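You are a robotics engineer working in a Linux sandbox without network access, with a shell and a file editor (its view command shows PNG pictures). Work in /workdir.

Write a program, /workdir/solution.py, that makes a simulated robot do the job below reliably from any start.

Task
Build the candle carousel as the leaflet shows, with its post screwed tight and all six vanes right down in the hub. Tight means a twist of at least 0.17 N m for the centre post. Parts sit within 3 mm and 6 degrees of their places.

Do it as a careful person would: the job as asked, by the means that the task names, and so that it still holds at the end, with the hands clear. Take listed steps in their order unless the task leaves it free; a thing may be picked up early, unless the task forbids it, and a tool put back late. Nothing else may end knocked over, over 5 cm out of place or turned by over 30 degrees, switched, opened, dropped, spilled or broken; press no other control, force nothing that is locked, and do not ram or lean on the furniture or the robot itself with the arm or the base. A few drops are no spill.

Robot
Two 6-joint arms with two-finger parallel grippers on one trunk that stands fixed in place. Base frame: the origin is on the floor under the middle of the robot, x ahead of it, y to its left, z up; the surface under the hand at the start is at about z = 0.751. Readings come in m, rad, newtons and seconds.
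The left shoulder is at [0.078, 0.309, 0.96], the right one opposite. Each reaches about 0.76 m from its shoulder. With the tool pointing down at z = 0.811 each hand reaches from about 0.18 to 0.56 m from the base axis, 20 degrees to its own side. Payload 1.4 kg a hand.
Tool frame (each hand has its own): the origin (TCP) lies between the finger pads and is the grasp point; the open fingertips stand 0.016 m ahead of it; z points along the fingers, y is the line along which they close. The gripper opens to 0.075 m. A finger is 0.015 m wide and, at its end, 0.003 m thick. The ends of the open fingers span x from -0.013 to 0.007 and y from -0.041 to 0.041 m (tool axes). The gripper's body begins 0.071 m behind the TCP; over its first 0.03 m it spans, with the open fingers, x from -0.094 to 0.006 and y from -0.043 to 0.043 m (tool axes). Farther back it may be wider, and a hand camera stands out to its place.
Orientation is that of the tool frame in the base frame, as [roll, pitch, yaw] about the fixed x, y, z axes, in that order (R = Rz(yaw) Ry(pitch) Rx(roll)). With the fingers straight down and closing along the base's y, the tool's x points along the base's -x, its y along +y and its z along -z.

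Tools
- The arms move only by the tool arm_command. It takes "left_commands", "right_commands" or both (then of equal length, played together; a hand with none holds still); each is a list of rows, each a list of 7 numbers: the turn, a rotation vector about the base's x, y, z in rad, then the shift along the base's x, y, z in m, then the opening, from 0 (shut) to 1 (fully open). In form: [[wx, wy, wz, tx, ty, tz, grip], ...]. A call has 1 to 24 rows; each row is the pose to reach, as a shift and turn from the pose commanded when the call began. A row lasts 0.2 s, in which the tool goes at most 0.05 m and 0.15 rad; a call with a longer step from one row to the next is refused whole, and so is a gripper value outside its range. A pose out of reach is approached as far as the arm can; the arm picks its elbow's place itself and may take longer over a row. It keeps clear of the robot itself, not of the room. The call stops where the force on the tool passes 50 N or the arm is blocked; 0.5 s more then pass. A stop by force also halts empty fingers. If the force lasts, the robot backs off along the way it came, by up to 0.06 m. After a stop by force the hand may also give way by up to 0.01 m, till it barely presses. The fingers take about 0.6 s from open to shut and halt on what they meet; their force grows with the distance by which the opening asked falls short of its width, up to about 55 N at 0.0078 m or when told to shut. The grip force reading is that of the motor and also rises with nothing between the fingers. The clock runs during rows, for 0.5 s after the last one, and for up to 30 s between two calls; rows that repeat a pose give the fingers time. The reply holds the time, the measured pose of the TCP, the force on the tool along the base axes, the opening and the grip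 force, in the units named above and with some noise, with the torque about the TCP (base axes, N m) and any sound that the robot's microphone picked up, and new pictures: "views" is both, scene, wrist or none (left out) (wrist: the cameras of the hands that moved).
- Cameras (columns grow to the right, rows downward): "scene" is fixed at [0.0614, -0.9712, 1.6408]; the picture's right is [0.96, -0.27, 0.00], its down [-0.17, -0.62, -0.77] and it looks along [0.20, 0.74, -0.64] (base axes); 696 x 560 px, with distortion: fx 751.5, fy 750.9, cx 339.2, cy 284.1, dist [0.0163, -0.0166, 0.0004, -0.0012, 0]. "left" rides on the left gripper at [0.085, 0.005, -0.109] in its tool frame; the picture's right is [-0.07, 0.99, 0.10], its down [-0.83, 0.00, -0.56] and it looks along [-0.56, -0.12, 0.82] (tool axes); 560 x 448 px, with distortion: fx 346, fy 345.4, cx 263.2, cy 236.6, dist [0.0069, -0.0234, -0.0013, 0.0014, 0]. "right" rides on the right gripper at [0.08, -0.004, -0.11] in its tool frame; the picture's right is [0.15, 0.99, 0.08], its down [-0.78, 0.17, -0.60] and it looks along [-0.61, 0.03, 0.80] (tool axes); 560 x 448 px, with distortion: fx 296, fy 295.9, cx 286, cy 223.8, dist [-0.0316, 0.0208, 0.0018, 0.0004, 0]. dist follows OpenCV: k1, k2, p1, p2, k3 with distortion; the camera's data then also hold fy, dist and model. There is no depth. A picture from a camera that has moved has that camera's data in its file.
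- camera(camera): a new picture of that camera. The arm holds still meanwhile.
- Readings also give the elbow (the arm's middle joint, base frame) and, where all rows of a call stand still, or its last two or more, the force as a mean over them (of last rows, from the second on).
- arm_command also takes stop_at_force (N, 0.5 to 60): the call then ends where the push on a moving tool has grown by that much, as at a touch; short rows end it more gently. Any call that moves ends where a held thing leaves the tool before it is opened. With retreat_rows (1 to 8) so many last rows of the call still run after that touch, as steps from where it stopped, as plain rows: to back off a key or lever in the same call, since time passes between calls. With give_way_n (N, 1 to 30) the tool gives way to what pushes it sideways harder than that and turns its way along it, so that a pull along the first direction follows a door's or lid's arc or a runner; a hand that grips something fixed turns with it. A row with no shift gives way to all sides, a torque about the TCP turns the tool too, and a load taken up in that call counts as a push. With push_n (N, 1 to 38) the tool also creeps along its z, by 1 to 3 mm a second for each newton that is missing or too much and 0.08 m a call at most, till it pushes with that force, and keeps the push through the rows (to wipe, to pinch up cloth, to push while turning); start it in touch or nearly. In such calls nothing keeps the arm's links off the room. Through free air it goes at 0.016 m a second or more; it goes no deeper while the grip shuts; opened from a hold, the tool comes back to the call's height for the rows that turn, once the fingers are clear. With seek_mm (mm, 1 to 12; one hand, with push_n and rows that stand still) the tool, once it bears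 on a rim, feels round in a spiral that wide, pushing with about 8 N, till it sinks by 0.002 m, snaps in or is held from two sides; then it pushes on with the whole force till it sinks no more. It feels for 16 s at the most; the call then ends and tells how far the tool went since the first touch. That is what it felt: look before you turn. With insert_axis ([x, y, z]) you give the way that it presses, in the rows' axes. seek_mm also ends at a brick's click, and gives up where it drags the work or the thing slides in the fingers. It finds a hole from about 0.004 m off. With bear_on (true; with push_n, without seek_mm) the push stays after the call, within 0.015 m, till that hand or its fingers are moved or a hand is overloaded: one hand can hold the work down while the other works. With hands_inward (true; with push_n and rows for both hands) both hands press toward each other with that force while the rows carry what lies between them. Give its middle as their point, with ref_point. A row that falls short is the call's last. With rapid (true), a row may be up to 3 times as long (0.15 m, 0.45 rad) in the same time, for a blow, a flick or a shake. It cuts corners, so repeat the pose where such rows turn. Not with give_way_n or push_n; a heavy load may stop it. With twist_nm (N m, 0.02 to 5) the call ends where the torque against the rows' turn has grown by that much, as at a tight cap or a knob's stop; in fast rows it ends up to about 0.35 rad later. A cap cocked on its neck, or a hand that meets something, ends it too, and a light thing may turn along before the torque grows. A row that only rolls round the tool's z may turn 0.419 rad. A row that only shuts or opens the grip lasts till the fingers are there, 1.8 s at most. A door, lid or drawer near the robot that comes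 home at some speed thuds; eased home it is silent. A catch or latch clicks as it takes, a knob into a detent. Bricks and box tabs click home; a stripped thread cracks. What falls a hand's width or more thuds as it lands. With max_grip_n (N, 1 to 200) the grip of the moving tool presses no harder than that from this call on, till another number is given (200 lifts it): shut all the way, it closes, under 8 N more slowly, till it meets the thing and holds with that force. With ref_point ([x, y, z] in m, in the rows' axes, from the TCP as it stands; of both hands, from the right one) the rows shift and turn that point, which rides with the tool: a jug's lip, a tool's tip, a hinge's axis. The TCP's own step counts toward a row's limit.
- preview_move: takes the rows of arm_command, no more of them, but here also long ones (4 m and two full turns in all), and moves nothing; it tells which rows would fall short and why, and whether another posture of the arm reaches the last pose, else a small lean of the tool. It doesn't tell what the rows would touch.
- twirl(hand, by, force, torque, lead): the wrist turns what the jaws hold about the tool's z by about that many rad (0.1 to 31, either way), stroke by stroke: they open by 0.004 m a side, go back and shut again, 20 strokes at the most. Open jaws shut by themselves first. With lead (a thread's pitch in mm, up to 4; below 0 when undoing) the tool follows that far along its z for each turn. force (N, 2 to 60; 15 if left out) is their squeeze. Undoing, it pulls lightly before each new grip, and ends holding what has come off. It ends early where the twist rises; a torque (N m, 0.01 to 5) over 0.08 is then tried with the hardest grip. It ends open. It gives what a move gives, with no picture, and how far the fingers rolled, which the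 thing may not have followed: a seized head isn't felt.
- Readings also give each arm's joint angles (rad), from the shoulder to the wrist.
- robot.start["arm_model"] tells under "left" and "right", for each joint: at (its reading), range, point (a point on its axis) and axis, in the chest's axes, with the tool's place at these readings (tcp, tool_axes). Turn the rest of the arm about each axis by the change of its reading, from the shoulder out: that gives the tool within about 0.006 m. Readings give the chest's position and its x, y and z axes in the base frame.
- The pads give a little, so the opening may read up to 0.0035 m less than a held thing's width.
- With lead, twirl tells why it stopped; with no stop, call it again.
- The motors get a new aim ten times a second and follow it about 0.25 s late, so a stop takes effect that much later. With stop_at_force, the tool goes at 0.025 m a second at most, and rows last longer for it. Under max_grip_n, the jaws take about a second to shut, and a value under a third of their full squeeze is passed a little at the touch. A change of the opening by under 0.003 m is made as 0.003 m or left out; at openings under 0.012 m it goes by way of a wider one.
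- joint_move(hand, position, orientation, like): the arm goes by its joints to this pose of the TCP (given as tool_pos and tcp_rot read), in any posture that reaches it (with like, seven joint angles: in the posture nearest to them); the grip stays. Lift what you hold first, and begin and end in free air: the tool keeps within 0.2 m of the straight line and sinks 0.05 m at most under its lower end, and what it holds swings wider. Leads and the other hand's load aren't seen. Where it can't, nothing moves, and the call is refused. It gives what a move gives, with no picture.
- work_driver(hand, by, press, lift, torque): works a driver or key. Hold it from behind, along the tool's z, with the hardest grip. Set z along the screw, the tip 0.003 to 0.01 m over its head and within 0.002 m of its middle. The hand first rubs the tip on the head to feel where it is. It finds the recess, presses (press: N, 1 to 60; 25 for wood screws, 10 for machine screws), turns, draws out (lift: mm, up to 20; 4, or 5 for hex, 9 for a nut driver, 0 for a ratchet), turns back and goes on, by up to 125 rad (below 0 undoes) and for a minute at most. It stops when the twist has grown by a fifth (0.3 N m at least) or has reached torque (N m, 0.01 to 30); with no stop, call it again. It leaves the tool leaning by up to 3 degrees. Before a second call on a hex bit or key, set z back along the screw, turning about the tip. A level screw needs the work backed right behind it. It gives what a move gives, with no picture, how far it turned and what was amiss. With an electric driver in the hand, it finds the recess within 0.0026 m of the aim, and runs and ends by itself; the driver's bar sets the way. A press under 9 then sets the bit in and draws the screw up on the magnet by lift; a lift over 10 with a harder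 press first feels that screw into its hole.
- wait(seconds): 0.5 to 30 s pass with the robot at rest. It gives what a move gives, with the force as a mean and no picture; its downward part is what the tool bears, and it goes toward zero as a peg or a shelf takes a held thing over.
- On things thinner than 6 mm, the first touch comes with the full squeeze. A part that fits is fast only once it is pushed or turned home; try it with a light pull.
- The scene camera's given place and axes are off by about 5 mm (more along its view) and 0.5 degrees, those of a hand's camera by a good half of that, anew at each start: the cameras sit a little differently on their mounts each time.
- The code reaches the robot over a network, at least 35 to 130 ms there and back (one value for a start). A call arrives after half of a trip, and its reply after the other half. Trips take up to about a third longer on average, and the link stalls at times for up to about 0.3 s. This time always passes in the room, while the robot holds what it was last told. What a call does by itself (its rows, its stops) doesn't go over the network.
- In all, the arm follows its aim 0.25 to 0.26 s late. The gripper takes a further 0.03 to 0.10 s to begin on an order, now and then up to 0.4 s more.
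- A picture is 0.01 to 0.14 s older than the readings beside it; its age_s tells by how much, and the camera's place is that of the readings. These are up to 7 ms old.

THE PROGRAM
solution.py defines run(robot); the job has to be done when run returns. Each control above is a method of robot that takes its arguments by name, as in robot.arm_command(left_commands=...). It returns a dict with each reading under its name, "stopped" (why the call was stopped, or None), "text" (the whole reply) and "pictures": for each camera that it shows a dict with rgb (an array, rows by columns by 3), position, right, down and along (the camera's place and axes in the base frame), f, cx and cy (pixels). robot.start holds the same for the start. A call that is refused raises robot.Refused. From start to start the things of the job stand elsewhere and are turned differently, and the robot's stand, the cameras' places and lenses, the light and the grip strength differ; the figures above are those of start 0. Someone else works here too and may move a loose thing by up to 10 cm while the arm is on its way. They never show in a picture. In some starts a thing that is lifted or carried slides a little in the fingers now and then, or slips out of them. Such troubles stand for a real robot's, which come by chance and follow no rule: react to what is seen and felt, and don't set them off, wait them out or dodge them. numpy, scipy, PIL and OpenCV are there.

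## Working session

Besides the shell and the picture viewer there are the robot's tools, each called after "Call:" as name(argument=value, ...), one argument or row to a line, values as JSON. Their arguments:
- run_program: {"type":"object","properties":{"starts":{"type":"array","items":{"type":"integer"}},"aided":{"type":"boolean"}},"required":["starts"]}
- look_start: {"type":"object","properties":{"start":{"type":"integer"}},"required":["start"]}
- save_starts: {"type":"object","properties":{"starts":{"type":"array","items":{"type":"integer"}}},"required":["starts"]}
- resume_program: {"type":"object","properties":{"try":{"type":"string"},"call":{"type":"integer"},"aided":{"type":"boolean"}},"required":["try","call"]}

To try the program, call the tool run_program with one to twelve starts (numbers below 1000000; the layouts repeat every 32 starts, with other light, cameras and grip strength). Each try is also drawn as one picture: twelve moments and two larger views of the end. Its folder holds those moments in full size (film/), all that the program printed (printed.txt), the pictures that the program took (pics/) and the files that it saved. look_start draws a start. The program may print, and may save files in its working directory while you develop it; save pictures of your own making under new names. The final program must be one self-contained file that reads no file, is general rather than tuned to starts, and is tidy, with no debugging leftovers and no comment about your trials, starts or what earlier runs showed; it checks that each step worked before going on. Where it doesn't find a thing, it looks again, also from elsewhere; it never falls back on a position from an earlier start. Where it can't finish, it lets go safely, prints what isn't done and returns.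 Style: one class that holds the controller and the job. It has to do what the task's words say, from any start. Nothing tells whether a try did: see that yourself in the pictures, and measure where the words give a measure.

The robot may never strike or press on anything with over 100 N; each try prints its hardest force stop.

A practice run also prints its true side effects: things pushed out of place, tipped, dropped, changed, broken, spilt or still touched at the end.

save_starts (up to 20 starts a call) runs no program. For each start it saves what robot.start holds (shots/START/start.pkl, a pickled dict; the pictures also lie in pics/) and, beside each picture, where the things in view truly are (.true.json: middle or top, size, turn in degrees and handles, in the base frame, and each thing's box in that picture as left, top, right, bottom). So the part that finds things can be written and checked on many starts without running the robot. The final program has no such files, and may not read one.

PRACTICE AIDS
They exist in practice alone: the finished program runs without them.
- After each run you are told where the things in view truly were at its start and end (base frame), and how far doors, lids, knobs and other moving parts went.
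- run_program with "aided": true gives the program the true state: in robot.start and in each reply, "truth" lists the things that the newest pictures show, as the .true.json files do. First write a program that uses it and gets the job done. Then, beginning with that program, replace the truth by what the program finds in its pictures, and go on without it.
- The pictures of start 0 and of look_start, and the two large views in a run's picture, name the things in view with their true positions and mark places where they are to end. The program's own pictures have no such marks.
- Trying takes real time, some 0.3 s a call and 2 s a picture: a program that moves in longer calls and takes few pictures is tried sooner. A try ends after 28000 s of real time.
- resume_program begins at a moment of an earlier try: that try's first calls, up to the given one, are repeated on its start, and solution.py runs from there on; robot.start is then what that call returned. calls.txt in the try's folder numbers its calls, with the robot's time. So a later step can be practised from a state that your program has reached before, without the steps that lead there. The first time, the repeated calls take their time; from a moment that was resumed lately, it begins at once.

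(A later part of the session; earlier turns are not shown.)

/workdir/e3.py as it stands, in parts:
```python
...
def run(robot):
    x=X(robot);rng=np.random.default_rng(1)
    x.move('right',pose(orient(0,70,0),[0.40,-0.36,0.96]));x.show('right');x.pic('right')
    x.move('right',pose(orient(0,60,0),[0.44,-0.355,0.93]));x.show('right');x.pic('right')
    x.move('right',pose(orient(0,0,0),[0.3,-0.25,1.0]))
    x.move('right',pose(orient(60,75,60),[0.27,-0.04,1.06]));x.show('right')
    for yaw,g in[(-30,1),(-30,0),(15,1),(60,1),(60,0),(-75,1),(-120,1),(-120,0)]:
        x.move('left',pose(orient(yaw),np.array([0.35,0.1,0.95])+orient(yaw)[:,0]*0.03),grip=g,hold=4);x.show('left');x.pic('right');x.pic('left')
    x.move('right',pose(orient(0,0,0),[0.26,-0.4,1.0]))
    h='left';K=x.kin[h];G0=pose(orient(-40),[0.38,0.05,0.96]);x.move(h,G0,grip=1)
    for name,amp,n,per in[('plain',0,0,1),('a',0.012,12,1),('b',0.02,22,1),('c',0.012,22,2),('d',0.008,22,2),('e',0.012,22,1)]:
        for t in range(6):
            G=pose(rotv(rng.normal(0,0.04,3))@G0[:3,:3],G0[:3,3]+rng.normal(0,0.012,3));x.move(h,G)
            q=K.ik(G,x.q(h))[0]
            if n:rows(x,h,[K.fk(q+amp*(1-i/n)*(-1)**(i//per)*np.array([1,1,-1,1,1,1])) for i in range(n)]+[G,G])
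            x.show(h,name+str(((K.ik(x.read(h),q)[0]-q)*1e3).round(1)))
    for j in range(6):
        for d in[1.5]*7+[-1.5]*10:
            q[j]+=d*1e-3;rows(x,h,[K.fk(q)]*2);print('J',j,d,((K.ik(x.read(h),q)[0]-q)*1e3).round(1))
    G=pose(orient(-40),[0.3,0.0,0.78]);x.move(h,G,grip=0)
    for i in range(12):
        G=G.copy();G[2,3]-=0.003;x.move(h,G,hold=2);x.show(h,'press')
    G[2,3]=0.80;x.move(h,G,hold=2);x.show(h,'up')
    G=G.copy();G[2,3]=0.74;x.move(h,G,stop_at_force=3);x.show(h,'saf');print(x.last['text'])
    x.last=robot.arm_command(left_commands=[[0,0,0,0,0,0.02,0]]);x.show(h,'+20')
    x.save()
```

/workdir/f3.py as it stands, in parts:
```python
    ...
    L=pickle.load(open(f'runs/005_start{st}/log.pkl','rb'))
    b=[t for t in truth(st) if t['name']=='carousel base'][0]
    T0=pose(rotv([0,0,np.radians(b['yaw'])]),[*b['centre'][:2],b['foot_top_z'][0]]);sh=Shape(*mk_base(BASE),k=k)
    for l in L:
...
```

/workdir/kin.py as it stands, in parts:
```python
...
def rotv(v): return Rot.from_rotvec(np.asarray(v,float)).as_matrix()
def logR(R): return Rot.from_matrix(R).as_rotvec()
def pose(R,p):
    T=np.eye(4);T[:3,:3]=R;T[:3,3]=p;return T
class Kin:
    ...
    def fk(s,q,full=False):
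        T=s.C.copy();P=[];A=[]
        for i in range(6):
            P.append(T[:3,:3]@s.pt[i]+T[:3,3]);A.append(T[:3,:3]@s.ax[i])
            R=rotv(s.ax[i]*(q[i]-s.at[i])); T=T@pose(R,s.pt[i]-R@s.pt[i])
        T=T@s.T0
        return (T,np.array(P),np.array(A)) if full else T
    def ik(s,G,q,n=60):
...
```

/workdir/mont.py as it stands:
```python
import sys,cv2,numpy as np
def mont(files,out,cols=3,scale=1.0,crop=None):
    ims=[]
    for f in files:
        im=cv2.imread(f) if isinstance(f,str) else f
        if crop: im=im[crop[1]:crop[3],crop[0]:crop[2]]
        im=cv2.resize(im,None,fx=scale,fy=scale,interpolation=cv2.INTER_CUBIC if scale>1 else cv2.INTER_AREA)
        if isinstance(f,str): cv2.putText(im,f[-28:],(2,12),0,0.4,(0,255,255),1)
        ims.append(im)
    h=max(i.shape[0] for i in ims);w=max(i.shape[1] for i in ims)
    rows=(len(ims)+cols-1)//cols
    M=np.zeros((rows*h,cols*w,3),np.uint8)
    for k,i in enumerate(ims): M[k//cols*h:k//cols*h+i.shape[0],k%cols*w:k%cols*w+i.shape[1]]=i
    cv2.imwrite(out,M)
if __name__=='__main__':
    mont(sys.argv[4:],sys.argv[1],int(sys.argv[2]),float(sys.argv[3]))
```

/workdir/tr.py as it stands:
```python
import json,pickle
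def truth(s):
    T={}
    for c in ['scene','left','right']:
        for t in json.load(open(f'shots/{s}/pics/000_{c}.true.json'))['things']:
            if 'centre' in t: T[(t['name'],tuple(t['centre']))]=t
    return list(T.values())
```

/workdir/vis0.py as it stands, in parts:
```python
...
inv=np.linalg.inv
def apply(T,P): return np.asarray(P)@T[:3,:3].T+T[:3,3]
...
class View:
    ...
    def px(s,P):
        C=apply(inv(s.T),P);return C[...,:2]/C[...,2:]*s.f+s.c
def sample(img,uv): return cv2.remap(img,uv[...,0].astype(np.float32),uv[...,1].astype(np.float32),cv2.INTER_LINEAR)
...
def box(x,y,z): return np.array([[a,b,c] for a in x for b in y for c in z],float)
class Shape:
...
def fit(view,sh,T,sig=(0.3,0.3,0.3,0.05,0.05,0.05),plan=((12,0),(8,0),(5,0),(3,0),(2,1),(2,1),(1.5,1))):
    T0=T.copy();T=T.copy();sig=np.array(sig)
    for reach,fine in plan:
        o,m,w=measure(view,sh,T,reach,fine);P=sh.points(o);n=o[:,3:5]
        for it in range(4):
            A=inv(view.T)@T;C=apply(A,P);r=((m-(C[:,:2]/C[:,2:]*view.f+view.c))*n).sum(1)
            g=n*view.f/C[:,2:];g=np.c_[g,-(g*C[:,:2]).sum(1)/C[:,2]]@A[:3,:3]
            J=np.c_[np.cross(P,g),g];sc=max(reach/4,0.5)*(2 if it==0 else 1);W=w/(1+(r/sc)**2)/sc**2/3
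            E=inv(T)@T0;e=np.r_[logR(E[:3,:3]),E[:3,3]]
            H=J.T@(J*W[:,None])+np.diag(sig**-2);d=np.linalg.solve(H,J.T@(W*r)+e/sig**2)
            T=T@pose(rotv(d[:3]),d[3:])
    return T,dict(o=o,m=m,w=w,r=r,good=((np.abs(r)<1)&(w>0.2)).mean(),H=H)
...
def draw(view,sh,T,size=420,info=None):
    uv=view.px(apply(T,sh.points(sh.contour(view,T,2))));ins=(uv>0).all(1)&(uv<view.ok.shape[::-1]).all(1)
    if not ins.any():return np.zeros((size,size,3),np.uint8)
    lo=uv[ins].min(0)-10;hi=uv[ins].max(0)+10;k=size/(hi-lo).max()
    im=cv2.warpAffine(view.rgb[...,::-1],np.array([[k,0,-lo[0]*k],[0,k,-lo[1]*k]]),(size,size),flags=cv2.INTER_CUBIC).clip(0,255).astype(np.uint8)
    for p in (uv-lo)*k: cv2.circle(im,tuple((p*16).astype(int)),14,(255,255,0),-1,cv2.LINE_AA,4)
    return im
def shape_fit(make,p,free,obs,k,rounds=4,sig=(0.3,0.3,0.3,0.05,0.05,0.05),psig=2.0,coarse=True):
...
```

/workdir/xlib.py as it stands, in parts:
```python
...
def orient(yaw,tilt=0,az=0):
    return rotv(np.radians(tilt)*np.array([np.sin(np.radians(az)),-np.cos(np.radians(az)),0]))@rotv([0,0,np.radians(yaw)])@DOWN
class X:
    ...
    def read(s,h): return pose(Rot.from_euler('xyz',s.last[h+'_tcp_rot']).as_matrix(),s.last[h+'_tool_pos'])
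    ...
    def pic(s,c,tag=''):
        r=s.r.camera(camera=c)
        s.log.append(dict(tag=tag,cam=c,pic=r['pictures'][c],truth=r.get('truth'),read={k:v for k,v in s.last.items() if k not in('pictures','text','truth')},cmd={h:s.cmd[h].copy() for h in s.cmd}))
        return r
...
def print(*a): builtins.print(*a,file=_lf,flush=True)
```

View /workdir/v/a.png

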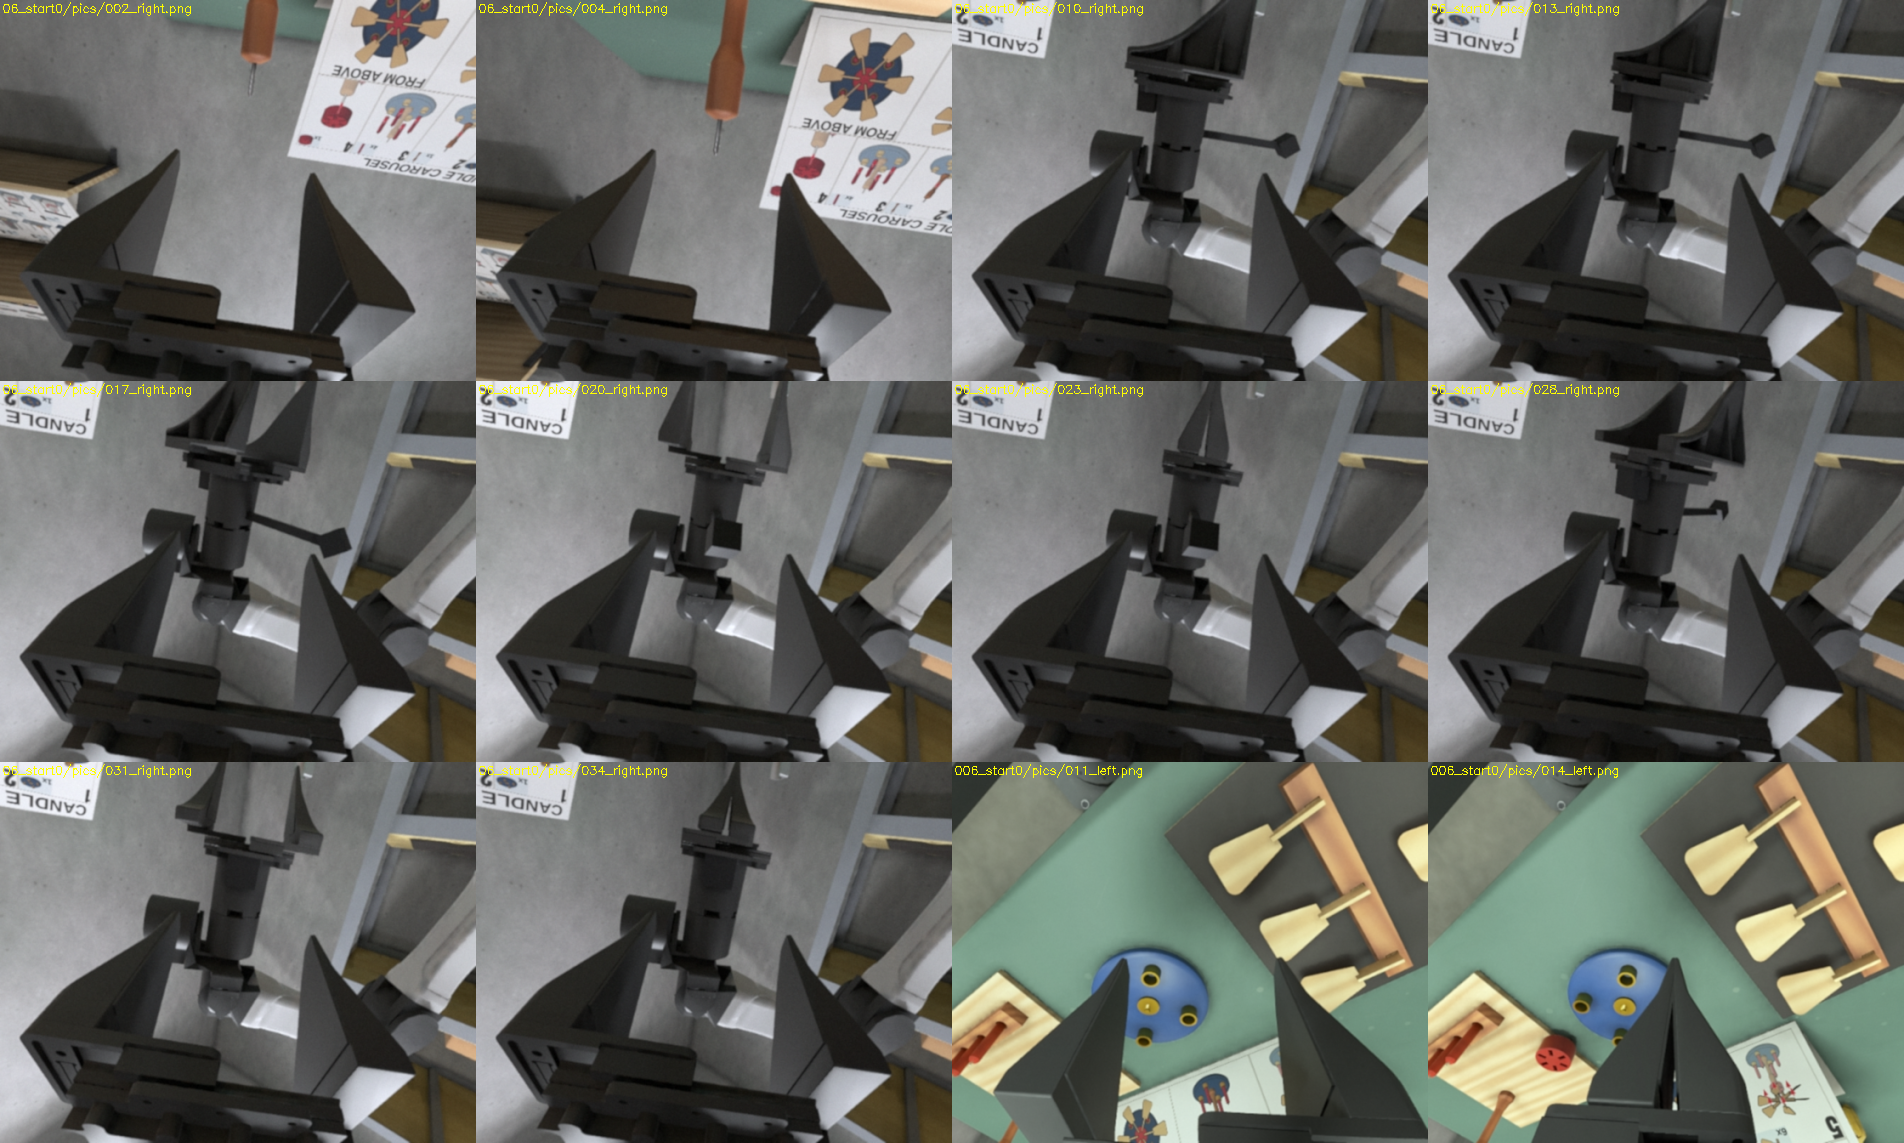

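```bash
cd /workdir; cat > top.py <<'E'
from vis0 import *
from mont import mont
from tr import truth
ims=[];lf=[]
for s in range(32):
    d=pickle.load(open(f'shots/{s}/start.pkl','rb'));v=View(d['pictures']['scene'])
    b=[t for t in truth(s) if t['name']=='carousel base'][0];z=b['foot_top_z'][0];k=250
    X,Y=np.meshgrid(np.arange(0.85,0.1,-1/k),np.arange(0.75,-0.75,-1/k),indexing='ij')
    im=sample(v.rgb,v.px(np.stack([X,Y,X*0+z],-1)))[...,::-1].astype(np.uint8).copy()
    for y in(0.3,-0.3):cv2.circle(im,(int((0.75-y)*k),int(0.79*k)),int(0.45*k),(0,255,255),1)
    cv2.putText(im,str(s),(2,14),0,0.5,(0,0,255),2)
    if s in[0,1,2,4,8,9,10,15,16,19,20,21,22,23,24,25,26,28,30,31]:ims.append(im)
    c=np.array([b['centre'][0]+0.25,b['centre'][1],z+0.13])
    U,W=np.meshgrid(np.arange(0.29,-0.29,-1/400),np.arange(0.2,-0.2,-1/400))
    lf.append(sample(v.rgb,v.px(c+U[...,None]*[0,1,0]+W[...,None]*np.array([0.5,0,0.866])))[...,::-1].astype(np.uint8))
mont(ims,'v/a.png',5);mont(lf,'v/b.png',8)
E
python3 top.py
```

```text
(no output)
```

View /workdir/v/a.png

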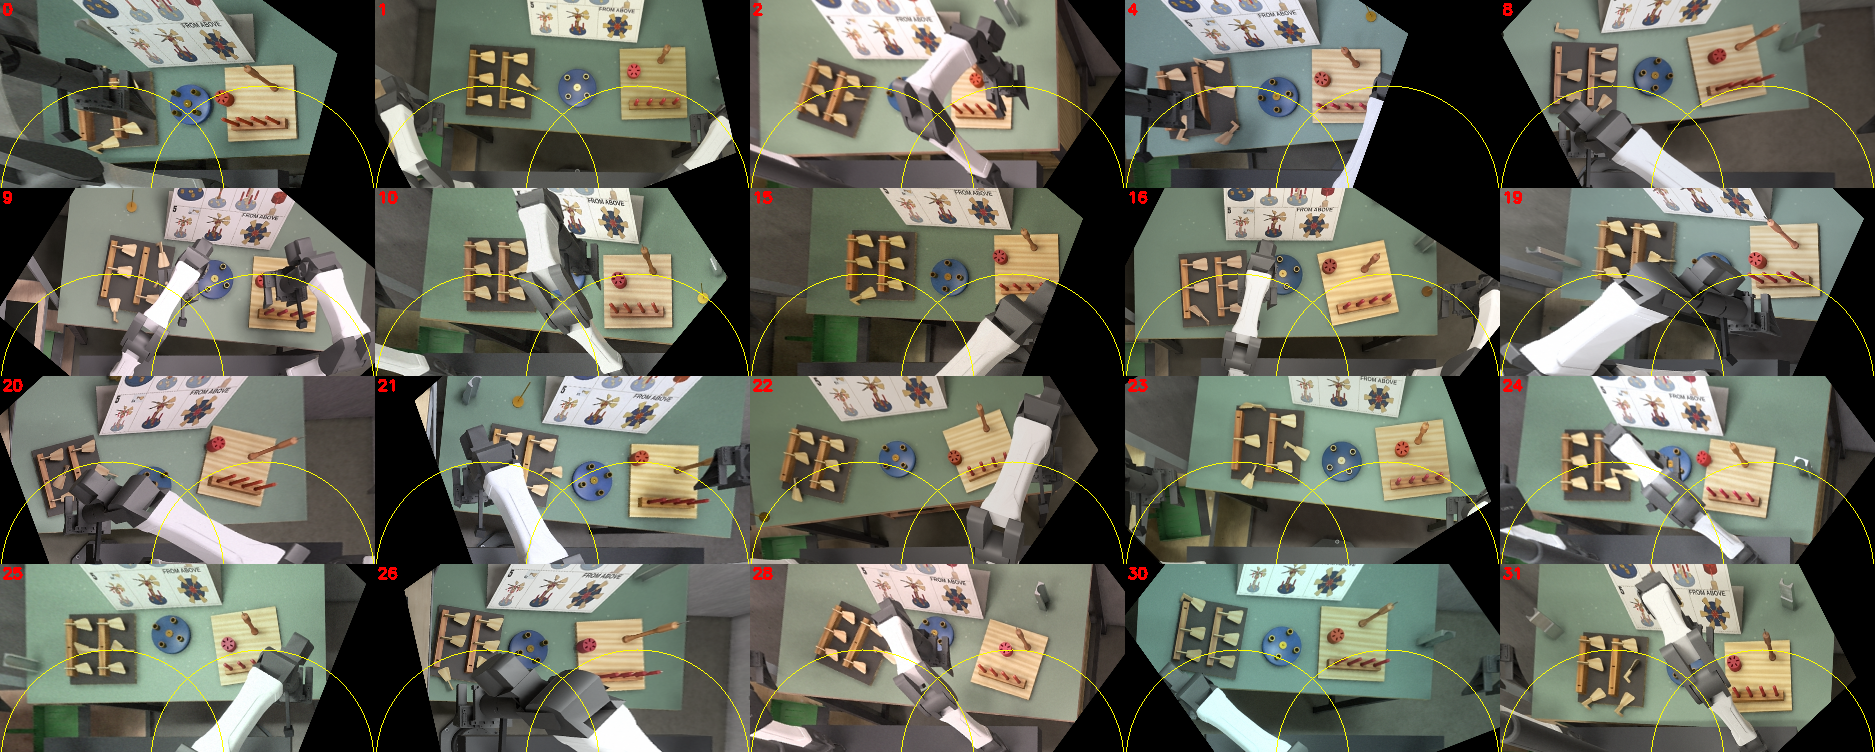

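View /workdir/v/b.png

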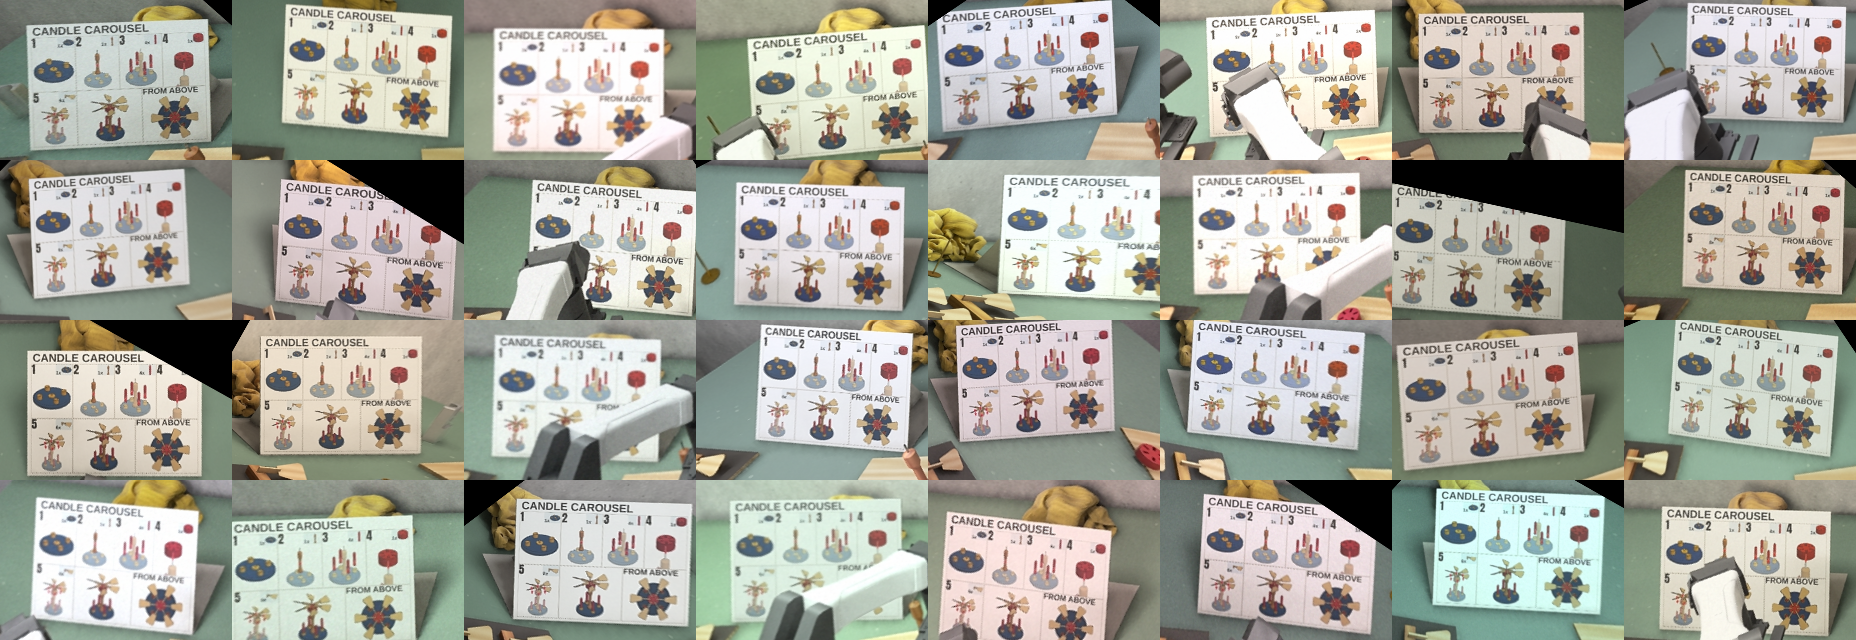

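```bash
cd /workdir; python3 - <<'E'
s=open('e3.py').read()
s=s.replace("G0=pose(orient(-40),[0.38,0.05,0.96])","G0=pose(orient(-40,25,-40),[0.40,0.02,0.94])")
s=s.replace("pose(orient(0,70,0),[0.40,-0.36,0.96])","pose(orient(0,45,0),[0.42,-0.36,0.91])").replace("pose(orient(0,60,0),[0.44,-0.355,0.93])","pose(orient(0,45,0),[0.455,-0.355,0.885])")
s=s.replace("pose(orient(60,75,60),[0.27,-0.04,1.06])","pose(orient(60,65,60),[0.27,-0.04,1.02])")
open('e3.py','w').write(s)
E
cat kin.py xlib.py e3.py > solution.py
```

```text
(no output)
```

Call:
run_program(
  starts=[0],
  aided=true,
)

```text
start 0: the program ran to its end; ended at 336 s after 216 calls; force stops 0; side effects: none; picture: runs/007_start0/film.png
truly, at the start (base frame, m): carousel base middle [0.431, -0.03, 0.769], turned -178.0 degrees; thin red candle middle [0.345, -0.229, 0.808], turned 84.0 degrees; thin red candle middle [0.347, -0.281, 0.808], turned -5.0 degrees; thin red candle middle [0.349, -0.332, 0.808], turned -32.0 degrees; thin red candle middle [0.351, -0.384, 0.808], turned 1.0 degrees; vane hub middle [0.448, -0.176, 0.776], turned 145.0 degrees; wooden vane middle [0.27, 0.297, 0.764], turned -68.0 degrees; wooden vane middle [0.405, 0.321, 0.785], turned -86.0 degrees; wooden vane middle [0.542, 0.326, 0.764], turned 5.0 degrees; wooden vane middle [0.327, 0.183, 0.785], turned -86.0 degrees; wooden vane middle [0.415, 0.189, 0.785], turned -86.0 degrees; wooden vane middle [0.502, 0.196, 0.785], turned -86.0 degrees; centre post middle [0.493, -0.36, 0.844], turned -51.0 degrees; vane board middle [0.41, 0.253, 0.768], turned -86.0 degrees; carousel post board middle [0.435, -0.303, 0.766], turned -88.0 degrees; black bag middle [0.079, 0.782, 0.95], its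 own corners [[-0.045, 0.581, 0.949], [0.218, 0.592, 0.952], [0.202, 0.991, 0.949], [-0.061, 0.98, 0.949]], 100% lying open
truly, at the end (base frame, m): carousel base middle [0.431, -0.03, 0.769], turned -178.0 degrees; thin red candle middle [0.345, -0.229, 0.808], turned 84.0 degrees; thin red candle middle [0.347, -0.281, 0.808], turned -5.0 degrees; thin red candle middle [0.349, -0.332, 0.808], turned -32.0 degrees; thin red candle middle [0.351, -0.384, 0.808], turned 1.0 degrees; vane hub middle [0.448, -0.176, 0.776], turned 145.0 degrees; wooden vane middle [0.27, 0.297, 0.764], turned -68.0 degrees; wooden vane middle [0.327, 0.183, 0.785], turned -86.0 degrees; wooden vane middle [0.415, 0.189, 0.785], turned -86.0 degrees; wooden vane middle [0.502, 0.196, 0.785], turned -86.0 degrees; centre post middle [0.493, -0.36, 0.844], turned -51.0 degrees; vane board middle [0.41, 0.253, 0.768], turned -86.0 degrees; carousel post board middle [0.435, -0.303, 0.766], turned -88.0 degrees; carousel leaflet middle [0.686, -0.064, 0.884], turned -87.0 degrees; mould half middle [0.682, 0.246, 0.805], turned 11.0 degrees
```

```bash
cd /workdir; python3 - <<'E'
import re,numpy as np,collections
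np.set_printoptions(precision=2,suppress=True,linewidth=170)
D=collections.defaultdict(list);J=collections.defaultdict(list)
for l in open('runs/007_start0/out.txt'):
    A=[np.array(a.replace(',',' ').split(),float) for a in re.findall(r'\[([^\[\]]*)\]',l)]
    m=re.match(r'(plain|[a-e])\[',l)
    if m:D[m[1]].append(np.r_[A[0],A[2]])
    elif l[0]=='J':J[int(l[2])].append(A[0][int(l[2])])
    elif re.match('press|up|saf|STOP|\+20',l):print(l.strip()[:150])
for k,v in D.items():print(k,np.mean(v,0),np.std(v,0))
for k,v in J.items():print(k,np.array(v))
E
```

```text
press l t318.4 p [0.3004 0.002  0.7786] err [0.4 2.  1.6] [-0.  -0.1 -0.2] F [-0.7, -0.1, 0.3] w 0.0
press l t319.5 p [0.3006 0.0019 0.7763] err [0.6 1.9 2.3] [ 0.1 -0.1 -0.2] F [-0.8, 0.6, 0.7] w 0.0
press l t320.7 p [0.3009 0.0014 0.7734] err [0.9 1.4 2.4] [-0.  -0.1 -0.2] F [0.1, 0.4, 0.2] w 0.0
press l t321.9 p [0.3015 0.0002 0.7713] err [1.5 0.2 3.3] [-0.3 -0.3 -0.2] F [-0.6, 0.0, 0.2] w 0.0
press l t323.0 p [ 0.3019 -0.      0.7698] err [ 1.9 -0.   4.8] [-0.3 -0.4 -0.2] F [-0.1, -0.2, 2.2] w 0.0
press l t324.2 p [ 0.302  -0.0001  0.7696] err [ 2.  -0.1  7.6] [-0.3 -0.4 -0.2] F [0.4, 1.0, 2.3] w 0.0
press l t325.4 p [ 0.3019 -0.0004  0.7694] err [ 1.9 -0.4 10.4] [-0.3 -0.4 -0.2] F [0.9, 0.3, 3.1] w 0.0
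press l t326.5 p [ 0.3017 -0.0006  0.7692] err [ 1.7 -0.6 13.2] [-0.3 -0.4 -0.2] F [0.4, 1.2, 4.5] w 0.0
press l t327.7 p [ 0.3017 -0.0005  0.769 ] err [ 1.7 -0.5 16. ] [-0.3 -0.4 -0.2] F [-0.5, 0.9, 5.2] w 0.0
press l t328.9 p [ 0.3018 -0.0005  0.7688] err [ 1.8 -0.5 18.8] [-0.3 -0.4 -0.2] F [1.1, 1.6, 6.6] w 0.0
press l t330.0 p [ 0.3018 -0.0005  0.7684] err [ 1.8 -0.5 21.4] [-0.3 -0.4 -0.2] F [0.2, 0.1, 9.2] w 0.0
press l t331.2 p [ 0.3018 -0.0004  0.7681] err [ 1.8 -0.4 24.1] [-0.3 -0.4 -0.2] F [-1.2, 1.3, 11.6] w 0.0
up l t332.6 p [0.2989 0.0037 0.7956] err [-1.1  3.7 -4.4] [ 0.5  0.3 -0.2] F [0.0, 0.1, -0.2] w 0.0
STOP stopped in row 2 (left hand): the force on the tool changed by as much as was asked; the commanded pose now lies on the row's line, as far along 
saf l t334.9 p [0.3008 0.0005 0.7705] err [ 0.8  0.5 30.5] [-0.  -0.2 -0.2] F [0.8, -1.9, -0.8] w 0.0
+20 l t335.7 p [0.2983 0.0033 0.7844] err [-1.7  3.3 44.4] [0.4 0.2 0. ] F [-0.2, -0.2, 0.2] w 0.0
plain [-1.15  0.35  0.93 -0.55  0.58 -0.1   0.33  0.48 -0.42] [4.56 7.44 7.32 6.57 5.08 3.   1.84 1.07 1.09]
a [ 0.05  0.    2.17 -0.53  0.7   0.63 -0.32  0.35 -0.63] [0.56 0.68 2.38 2.7  1.03 0.8  0.29 0.22 0.56]
b [-0.05 -1.57  4.23 -2.22 -0.38  1.18 -0.5   0.28 -0.5 ] [0.68 1.49 1.95 2.37 1.24 0.78 0.16 0.36 0.36]
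c [ 0.4  -0.95  4.3  -2.37  0.43  1.   -0.5   0.22 -0.8 ] [0.65 1.25 2.69 2.49 2.01 1.4  0.24 0.4  0.44]
d [-0.47  0.08  2.7  -1.48 -2.72 -0.37 -0.42  0.03 -0.78] [0.79 1.44 3.1  2.72 1.18 1.55 0.16 0.33 0.31]
e [ 0.33 -0.35 -0.45  1.93  0.13  0.42 -0.33  0.08  0.18] [0.37 1.09 1.32 1.85 0.78 0.44 0.12 0.2  0.31]
0 [-1.3 -1.9 -2.2 -2.2 -2.8 -2.5 -4.2 -2.7 -1.6 -0.1 -0.5  1.   0.   1.5  1.7  3.3  1.9]
1 [-2.1 -3.4 -5.7 -5.6 -7.1 -8.5 -9.4 -8.1 -6.6 -3.7 -3.5 -0.2  0.2  1.7  4.8  4.6  5.6]
2 [-0.1 -0.8 -1.2 -2.7  0.8  1.  -0.2  0.7  3.2  0.9  0.   1.1  2.6  3.3  4.7  5.3  4.4]
3 [-2.6 -4.5 -3.8 -5.  -6.8 -3.  -7.6 -6.1 -4.6 -3.2 -1.4 -0.1  1.3  2.9  2.3  3.8 -2.8]
4 [-3.  -4.5 -6.3 -7.8 -3.7 -5.2 -6.7 -5.2 -3.7 -2.2 -0.4  1.3  2.8 -0.6  0.9  1.9  3.4]
5 [-1.7 -3.2 -4.7  0.2  0.1 -1.4 -2.9 -1.4  0.1  1.6  3.1  4.6  6.1  0.1  1.6  3.1  4.6]<stdin>:9: SyntaxWarning: invalid escape sequence '\+'
```

```bash
cd /workdir; grep STOP runs/007_start0/out.txt; grep -A30 '^saf' runs/007_start0/out.txt | grep -v '^right_\|^left_\|chest' | cut -c1-300 | tail -5; cat > f5.py <<'E'
from vis0 import *
from mont import mont
L=pickle.load(open('runs/007_start0/log.pkl','rb'));S=pickle.load(open('shots/0/start.pkl','rb'))
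dq={'left':np.radians([-0.5,0.4,0.3,1.2,0.5,-2.6]),'right':np.radians([0.2,-0.6,1.8,-3,-0.7,1.7])}
def tool(r,h):
    K=Kin(S,h);T=pose(Rot.from_euler('xyz',r[h+'_tcp_rot']).as_matrix(),r[h+'_tool_pos']);q=K.ik(T,np.array(r[h+'_joint angles'])[[0,1,3,4,5,6]])[0];return K.fk(q+dq[h]),T
ims=[]
for i,ax,off in[(4,0,0.0),(8,1,0.0),(10,1,0.0),(14,1,-0.05)]:
    l=L[i];v=View(l['pic']);A,B=tool(l['read'],'right');v.T=A@pose(rotv(np.radians([-0.1,-0.5,0])),[.0021,.0006,-.0013])@inv(B)@v.T;T=tool(l['read'],'left')[0]
    k=2200;a=np.arange(-0.12,0.13,1/k) if ax==0 else np.arange(-0.1,0.1,1/k)
    U,Z=np.meshgrid(a,np.arange(-0.28,0.04,1/k));P=np.zeros(U.shape+(3,));P[...,ax]=U;P[...,2]=Z;P[...,1-ax]=off
    print(apply(inv(T),v.T[:3,3]))
    im=(255*(sample(v.rgb,v.px(apply(T,P)))[...,::-1]/255)**0.6).astype(np.uint8).copy()
    for x in np.arange(-0.12,0.13,0.02):
        for z in np.arange(-0.28,0.04,0.02):cv2.circle(im,(int((x-a[0])*k),int((z+0.28)*k)),1,(0,0,255) if abs(x)<1e-6 or round(z*100)%10==0 else (0,255,255),-1)
    ims.append(im)
cv2.imwrite('v/a.png',np.hstack(ims))
E
python3 f5.py
```

```text
STOP stopped in row 2 (left hand): the force on the tool changed by as much as was asked; the commanded pose now lies on the row's line, as far along as the tool got
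saf l t334.9 p [0.3008 0.0005 0.7705] err [ 0.8  0.5 30.5] [-0.  -0.2 -0.2] F [0.8, -1.9, -0.8] w 0.0
time: 334.9
left joints allow a turn about the tool's z of: [2.269, -1.92]
stopped in row 2 (left hand): the force on the tool changed by as much as was asked; the commanded pose now lies on the row's line, as far along as the tool got
+20 l t335.7 p [0.2983 0.0033 0.7844] err [-1.7  3.3 44.4] [0.4 0.2 0. ] F [-0.2, -0.2, 0.2] w 0.0
[-0.044 -0.299 -0.044]
[ 0.268 -0.016 -0.045]
[ 0.268 -0.016 -0.045]
[-0.328  0.011 -0.046]
```

View /workdir/v/a.png

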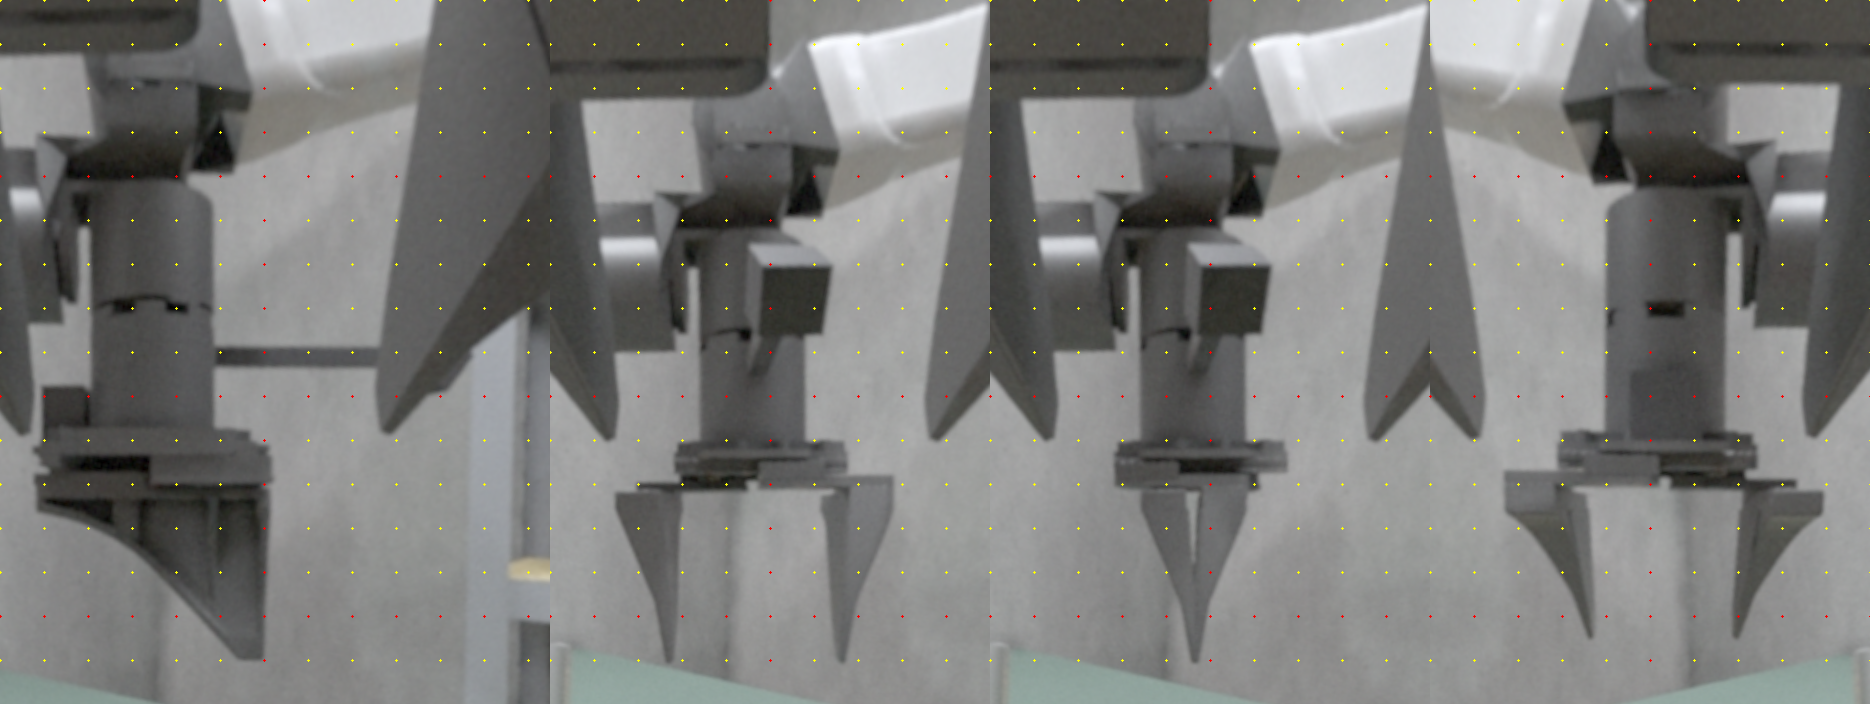

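```bash
cd /workdir; mkdir -p src; cat > f6.py <<'E'
from vis0 import *
from mont import mont
def mk_f(p,w=75):
    P=[]
    for s in(-1,1):
        def sec(z,x1,x0,yi,yo,yi0,yo0):return [[x1,s*(w/2+yi),z],[x1,s*(w/2+yo),z],[x0,s*(w/2+yi0),z],[x0,s*(w/2+yo0),z]]
        a=sec(p['z0'],p['x0'],p['b0'],p['i0'],p['o0'],p['i0'],p['o0']);b=sec(p['z1'],p['x1'],p['b1'],p['i1'],p['o1'],p['j1'],p['o1']);c=sec(p['z2'],7,-80,p['i2'],p['o2'],p['j2'],p['o2'])
        P+=[(np.array(a+b),'grey'),(np.array(b+c),'grey')]
    P.append((box((-95,10),(-75,75),(-75,p['z2']+3)),'none'))
    return P,[]
F=dict(z0=16,x0=5,b0=-5,i0=0,o0=3,z1=-12,x1=5.7,b1=-32,i1=0,j1=0,o1=10,z2=-58,i2=3,j2=3,o2=23)
import vis0
_m=vis0.measure
def m2(view,sh,T,reach,fine):
    o,m,w=_m(view,sh,T,reach,fine);return o,m,w*(o[:,5]<4)
vis0.measure=m2
obs=[];sh=Shape(*mk_f(F));sig=(0.005,0.005,0.005,0.003,0.003,0.003)
for s in range(32):
    d=pickle.load(open(f'shots/{s}/start.pkl','rb'))
    for h in('left','right'):
        v=View(d['pictures'][h]);l=np.log(cv2.GaussianBlur(v.rgb,(0,0),0.8).mean(2)+6);v.maps={'grey':np.clip((5-l),0,1.2),'none':l*0}
        T0=pose(Rot.from_euler('xyz',d[h+'_tcp_rot']).as_matrix(),d[h+'_tool_pos'])
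        obs.append([v,fit(v,sh,T0,sig)[0],T0])
p=F
for k in range(3):
    p=shape_fit(mk_f,p,['z0','b0','i0','o0','z1','b1','j1','o1','j2','o2'],obs,1e-3,1,sig,coarse=False);sh=Shape(*mk_f(p))
    for o in obs:o[1]=fit(o[0],sh,o[2],sig)[0]
E=np.array([np.r_[np.degrees(logR((inv(T0)@T)[:3,:3])),(inv(T0)@T)[:3,3]*1e3] for v,T,T0 in obs]);print(np.median(E[::2],0),np.median(E[1::2],0),E.std(0));print(E[[0,1,34,35,58,59]])
mont([draw(v,sh,T,600) for v,T,_ in obs[:3]],'v/a.png',3)
E
python3 f6.py | grep -v '^res\|^ [0-9]'
```

```text
z0=17.52(0.65) b0=-5.70(0.26) i0=0.20(0.18) o0=3.17(0.20) z1=-11.92(0.53) b1=-30.82(0.37) j1=0.34(0.18) o1=9.54(0.22) j2=4.11(0.47) o2=24.67(0.35)
z0=18.93(0.67) b0=-6.01(0.25) i0=0.50(0.18) o0=3.92(0.20) z1=-10.87(0.53) b1=-30.55(0.29) j1=0.76(0.18) o1=9.24(0.21) j2=6.25(0.31) o2=25.80(0.36)
z0=20.94(0.65) b0=-7.01(0.21) i0=1.16(0.17) o0=4.21(0.19) z1=-9.30(0.53) b1=-31.06(0.28) j1=1.28(0.18) o1=9.02(0.20) j2=6.28(0.26) o2=26.51(0.37)
[ 0.102 -1.001 -0.057 -2.244 -0.839 -0.003] [-0.07  -1.1    0.035 -2.138  0.197 -0.14 ] [0.18  0.184 0.135 2.769 1.71  2.895]
[[-0.031 -0.856 -0.46  -3.748 -1.233 -1.037]
 [ 0.012 -1.06  -0.039 -0.663 -0.318 -3.676]
 [ 0.298 -0.753 -0.125 -0.34  -2.263  0.824]
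 [ 0.076 -0.901 -0.017 -2.883  0.401  2.7  ]
 [ 0.159 -0.888  0.089 -1.064 -2.791 -0.159]
 [-0.142 -0.993  0.051 -4.098 -0.408  0.715]]
```

View /workdir/v/a.png

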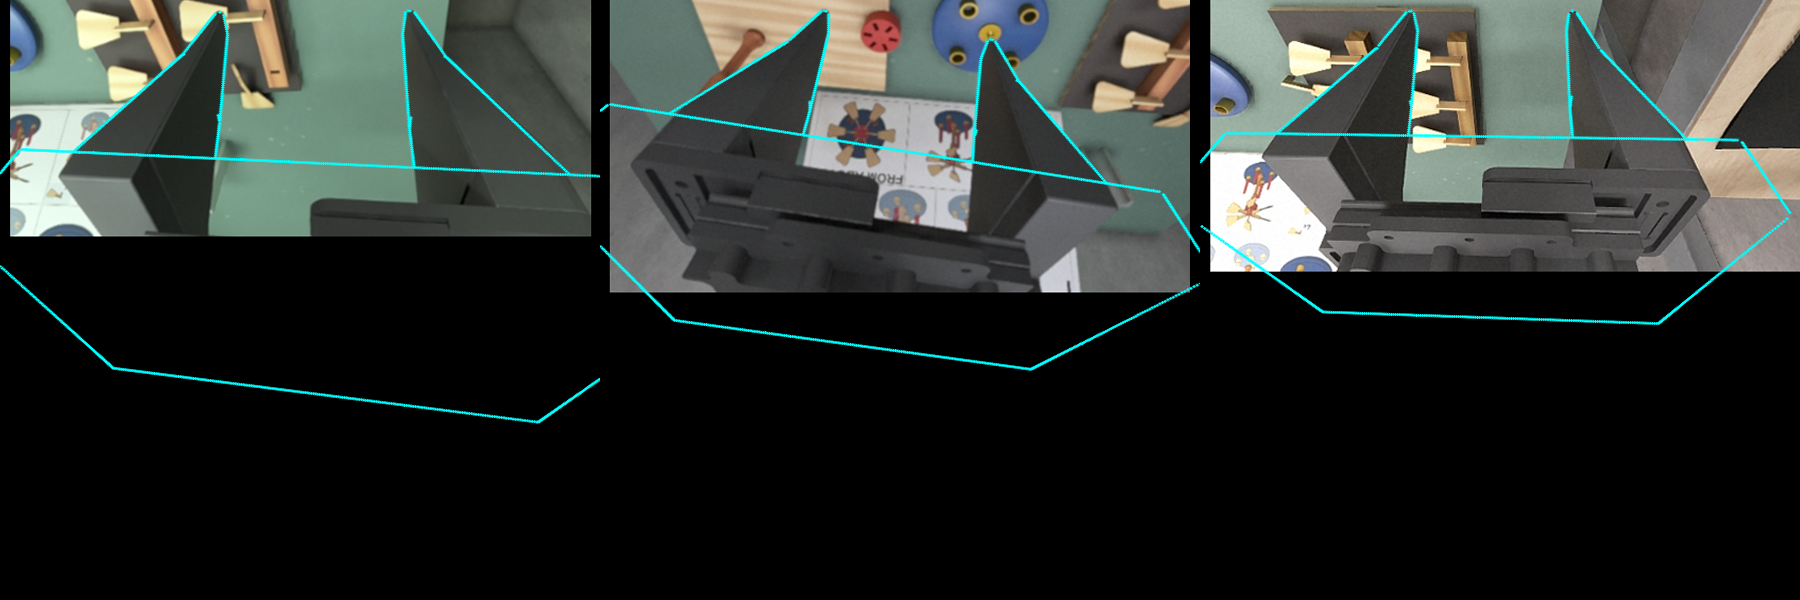

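```bash
cd /workdir; python3 - <<'E'
s=open('f6.py').read()
s=s.replace("sec(p['z2'],7,-80","sec(p['z2'],p['x2'],-80").replace("F=dict(","F=dict(x2=6,").replace("j2=3","j2=6").replace("['z0','b0','i0','o0','z1','b1','j1','o1','j2','o2']","['x0','x1','x2','b0','o0','z1','b1','j1','o1','j2','o2']").replace("sig=(0.005,0.005,0.005,","sig=(0.001,0.001,0.001,").replace("range(3):","range(4):")
s+='''
for st in(0,17):
  L=pickle.load(open(f'runs/005_start{st}/log.pkl','rb'))
  for l in L[:7]:
    h=l['cam'];d=l['read'];v=View(l['pic']);g=np.log(cv2.GaussianBlur(v.rgb,(0,0),0.8).mean(2)+6);v.maps={'grey':np.clip((5-g),0,1.2),'none':g*0}
    T0=pose(Rot.from_euler('xyz',d[h+'_tcp_rot']).as_matrix(),d[h+'_tool_pos']);T,I=fit(v,Shape(*mk_f(p,d[h+'_width']*1e3)),T0,sig)
    print(st,d[h+'_width'],np.r_[np.degrees(logR((inv(T0)@T)[:3,:3])),(inv(T0)@T)[:3,3]*1e3].round(2),((inv(T0)@v.T)[:3,3]*1e3).round(1))
'''
open('f6.py','w').write(s)
E
python3 f6.py | grep -v '^res\|^ [0-9]'
```

```text
x0=5.10(0.36) x1=4.61(0.42) x2=7.14(0.58) b0=-6.01(0.37) o0=2.73(0.11) z1=-12.03(0.29) b1=-31.89(0.52) j1=0.61(0.12) o1=10.18(0.18) j2=6.21(0.37) o2=23.37(0.47)
x0=5.35(0.35) x1=3.89(0.39) x2=7.43(0.45) b0=-6.66(0.36) o0=2.45(0.08) z1=-11.86(0.23) b1=-30.95(0.46) j1=0.74(0.09) o1=9.94(0.14) j2=6.46(0.29) o2=24.40(0.32)
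x0=5.36(0.35) x1=4.19(0.38) x2=6.67(0.39) b0=-6.71(0.36) o0=2.51(0.07) z1=-11.46(0.22) b1=-30.13(0.45) j1=0.62(0.09) o1=9.14(0.12) j2=6.47(0.26) o2=25.61(0.21)
x0=5.33(0.35) x1=4.63(0.38) x2=6.22(0.39) b0=-6.72(0.36) o0=2.62(0.07) z1=-10.98(0.22) b1=-29.42(0.45) j1=0.53(0.09) o1=8.39(0.12) j2=6.38(0.24) o2=26.21(0.22)
[ 0.02  -0.003 -0.01  -0.185 -0.735  0.949] [ 0.026 -0.014 -0.014 -0.14   0.082  0.628] [0.07  0.026 0.036 2.724 1.623 2.815]
[[ 0.095  0.028 -0.063 -1.711 -0.833 -0.081]
 [ 0.025 -0.024 -0.018  1.264 -0.37  -2.605]
 [ 0.074  0.027 -0.041  1.562 -1.851  1.566]
 [ 0.077  0.021 -0.035 -0.868  0.277  3.46 ]
 [-0.031  0.007  0.024  0.843 -2.54   0.747]
 [-0.056  0.027  0.023 -2.041 -0.53   1.59 ]]
0 0.075 [ 0.15 -0.04 -0.08 -1.73 -0.94  0.17] [  84.9    5.3 -107.6]
0 0.075 [ 0.15 -0.04 -0.08 -1.69 -0.4   0.18] [  84.8    5.8 -107.6]
0 0.0529 [ 0.08 -0.03 -0.05 -1.68 -0.78  0.17] [  84.9    5.4 -107.4]
0 0.023 [ 0.08 -0.02 -0.01 -1.59 -0.55 -0.24] [  84.6    5.7 -107.5]
0 0.0 [-0.02 -0.03  0.   -3.   -0.76 -0.3 ] [  85.2    5.4 -107.3]
0 0.0039 [ 0.05 -0.03  0.   -1.05 -0.69 -0.31] [  85.     5.3 -107.6]
0 0.075 [ 0.16 -0.04 -0.09 -1.53 -0.59  0.39] [  85.     5.6 -107.5]
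17 0.075 [ 0.06  0.02 -0.04  1.6  -1.73  1.79] [  81.    13.  -109.8]
17 0.075 [-0.04 -0.    0.01  1.81 -1.9   1.9 ] [  81.1   12.9 -109.9]
17 0.053 [ 0.01  0.01 -0.01  1.33 -1.47  1.38] [  80.8   13.2 -110.1]
17 0.023 [-0.02 -0.01  0.    2.69 -1.47 -0.98] [  81.1   12.9 -110. ]
17 0.0 [-0.   -0.03  0.   -1.02 -2.25  2.6 ] [  81.    12.9 -109.9]
17 0.004 [ 0.04 -0.01  0.01  0.77 -1.92  2.61] [  81.2   13.1 -110. ]
17 0.0746 [ 0.08  0.02 -0.04  1.93 -1.72  1.11] [  81.4   13.  -110.3]
```

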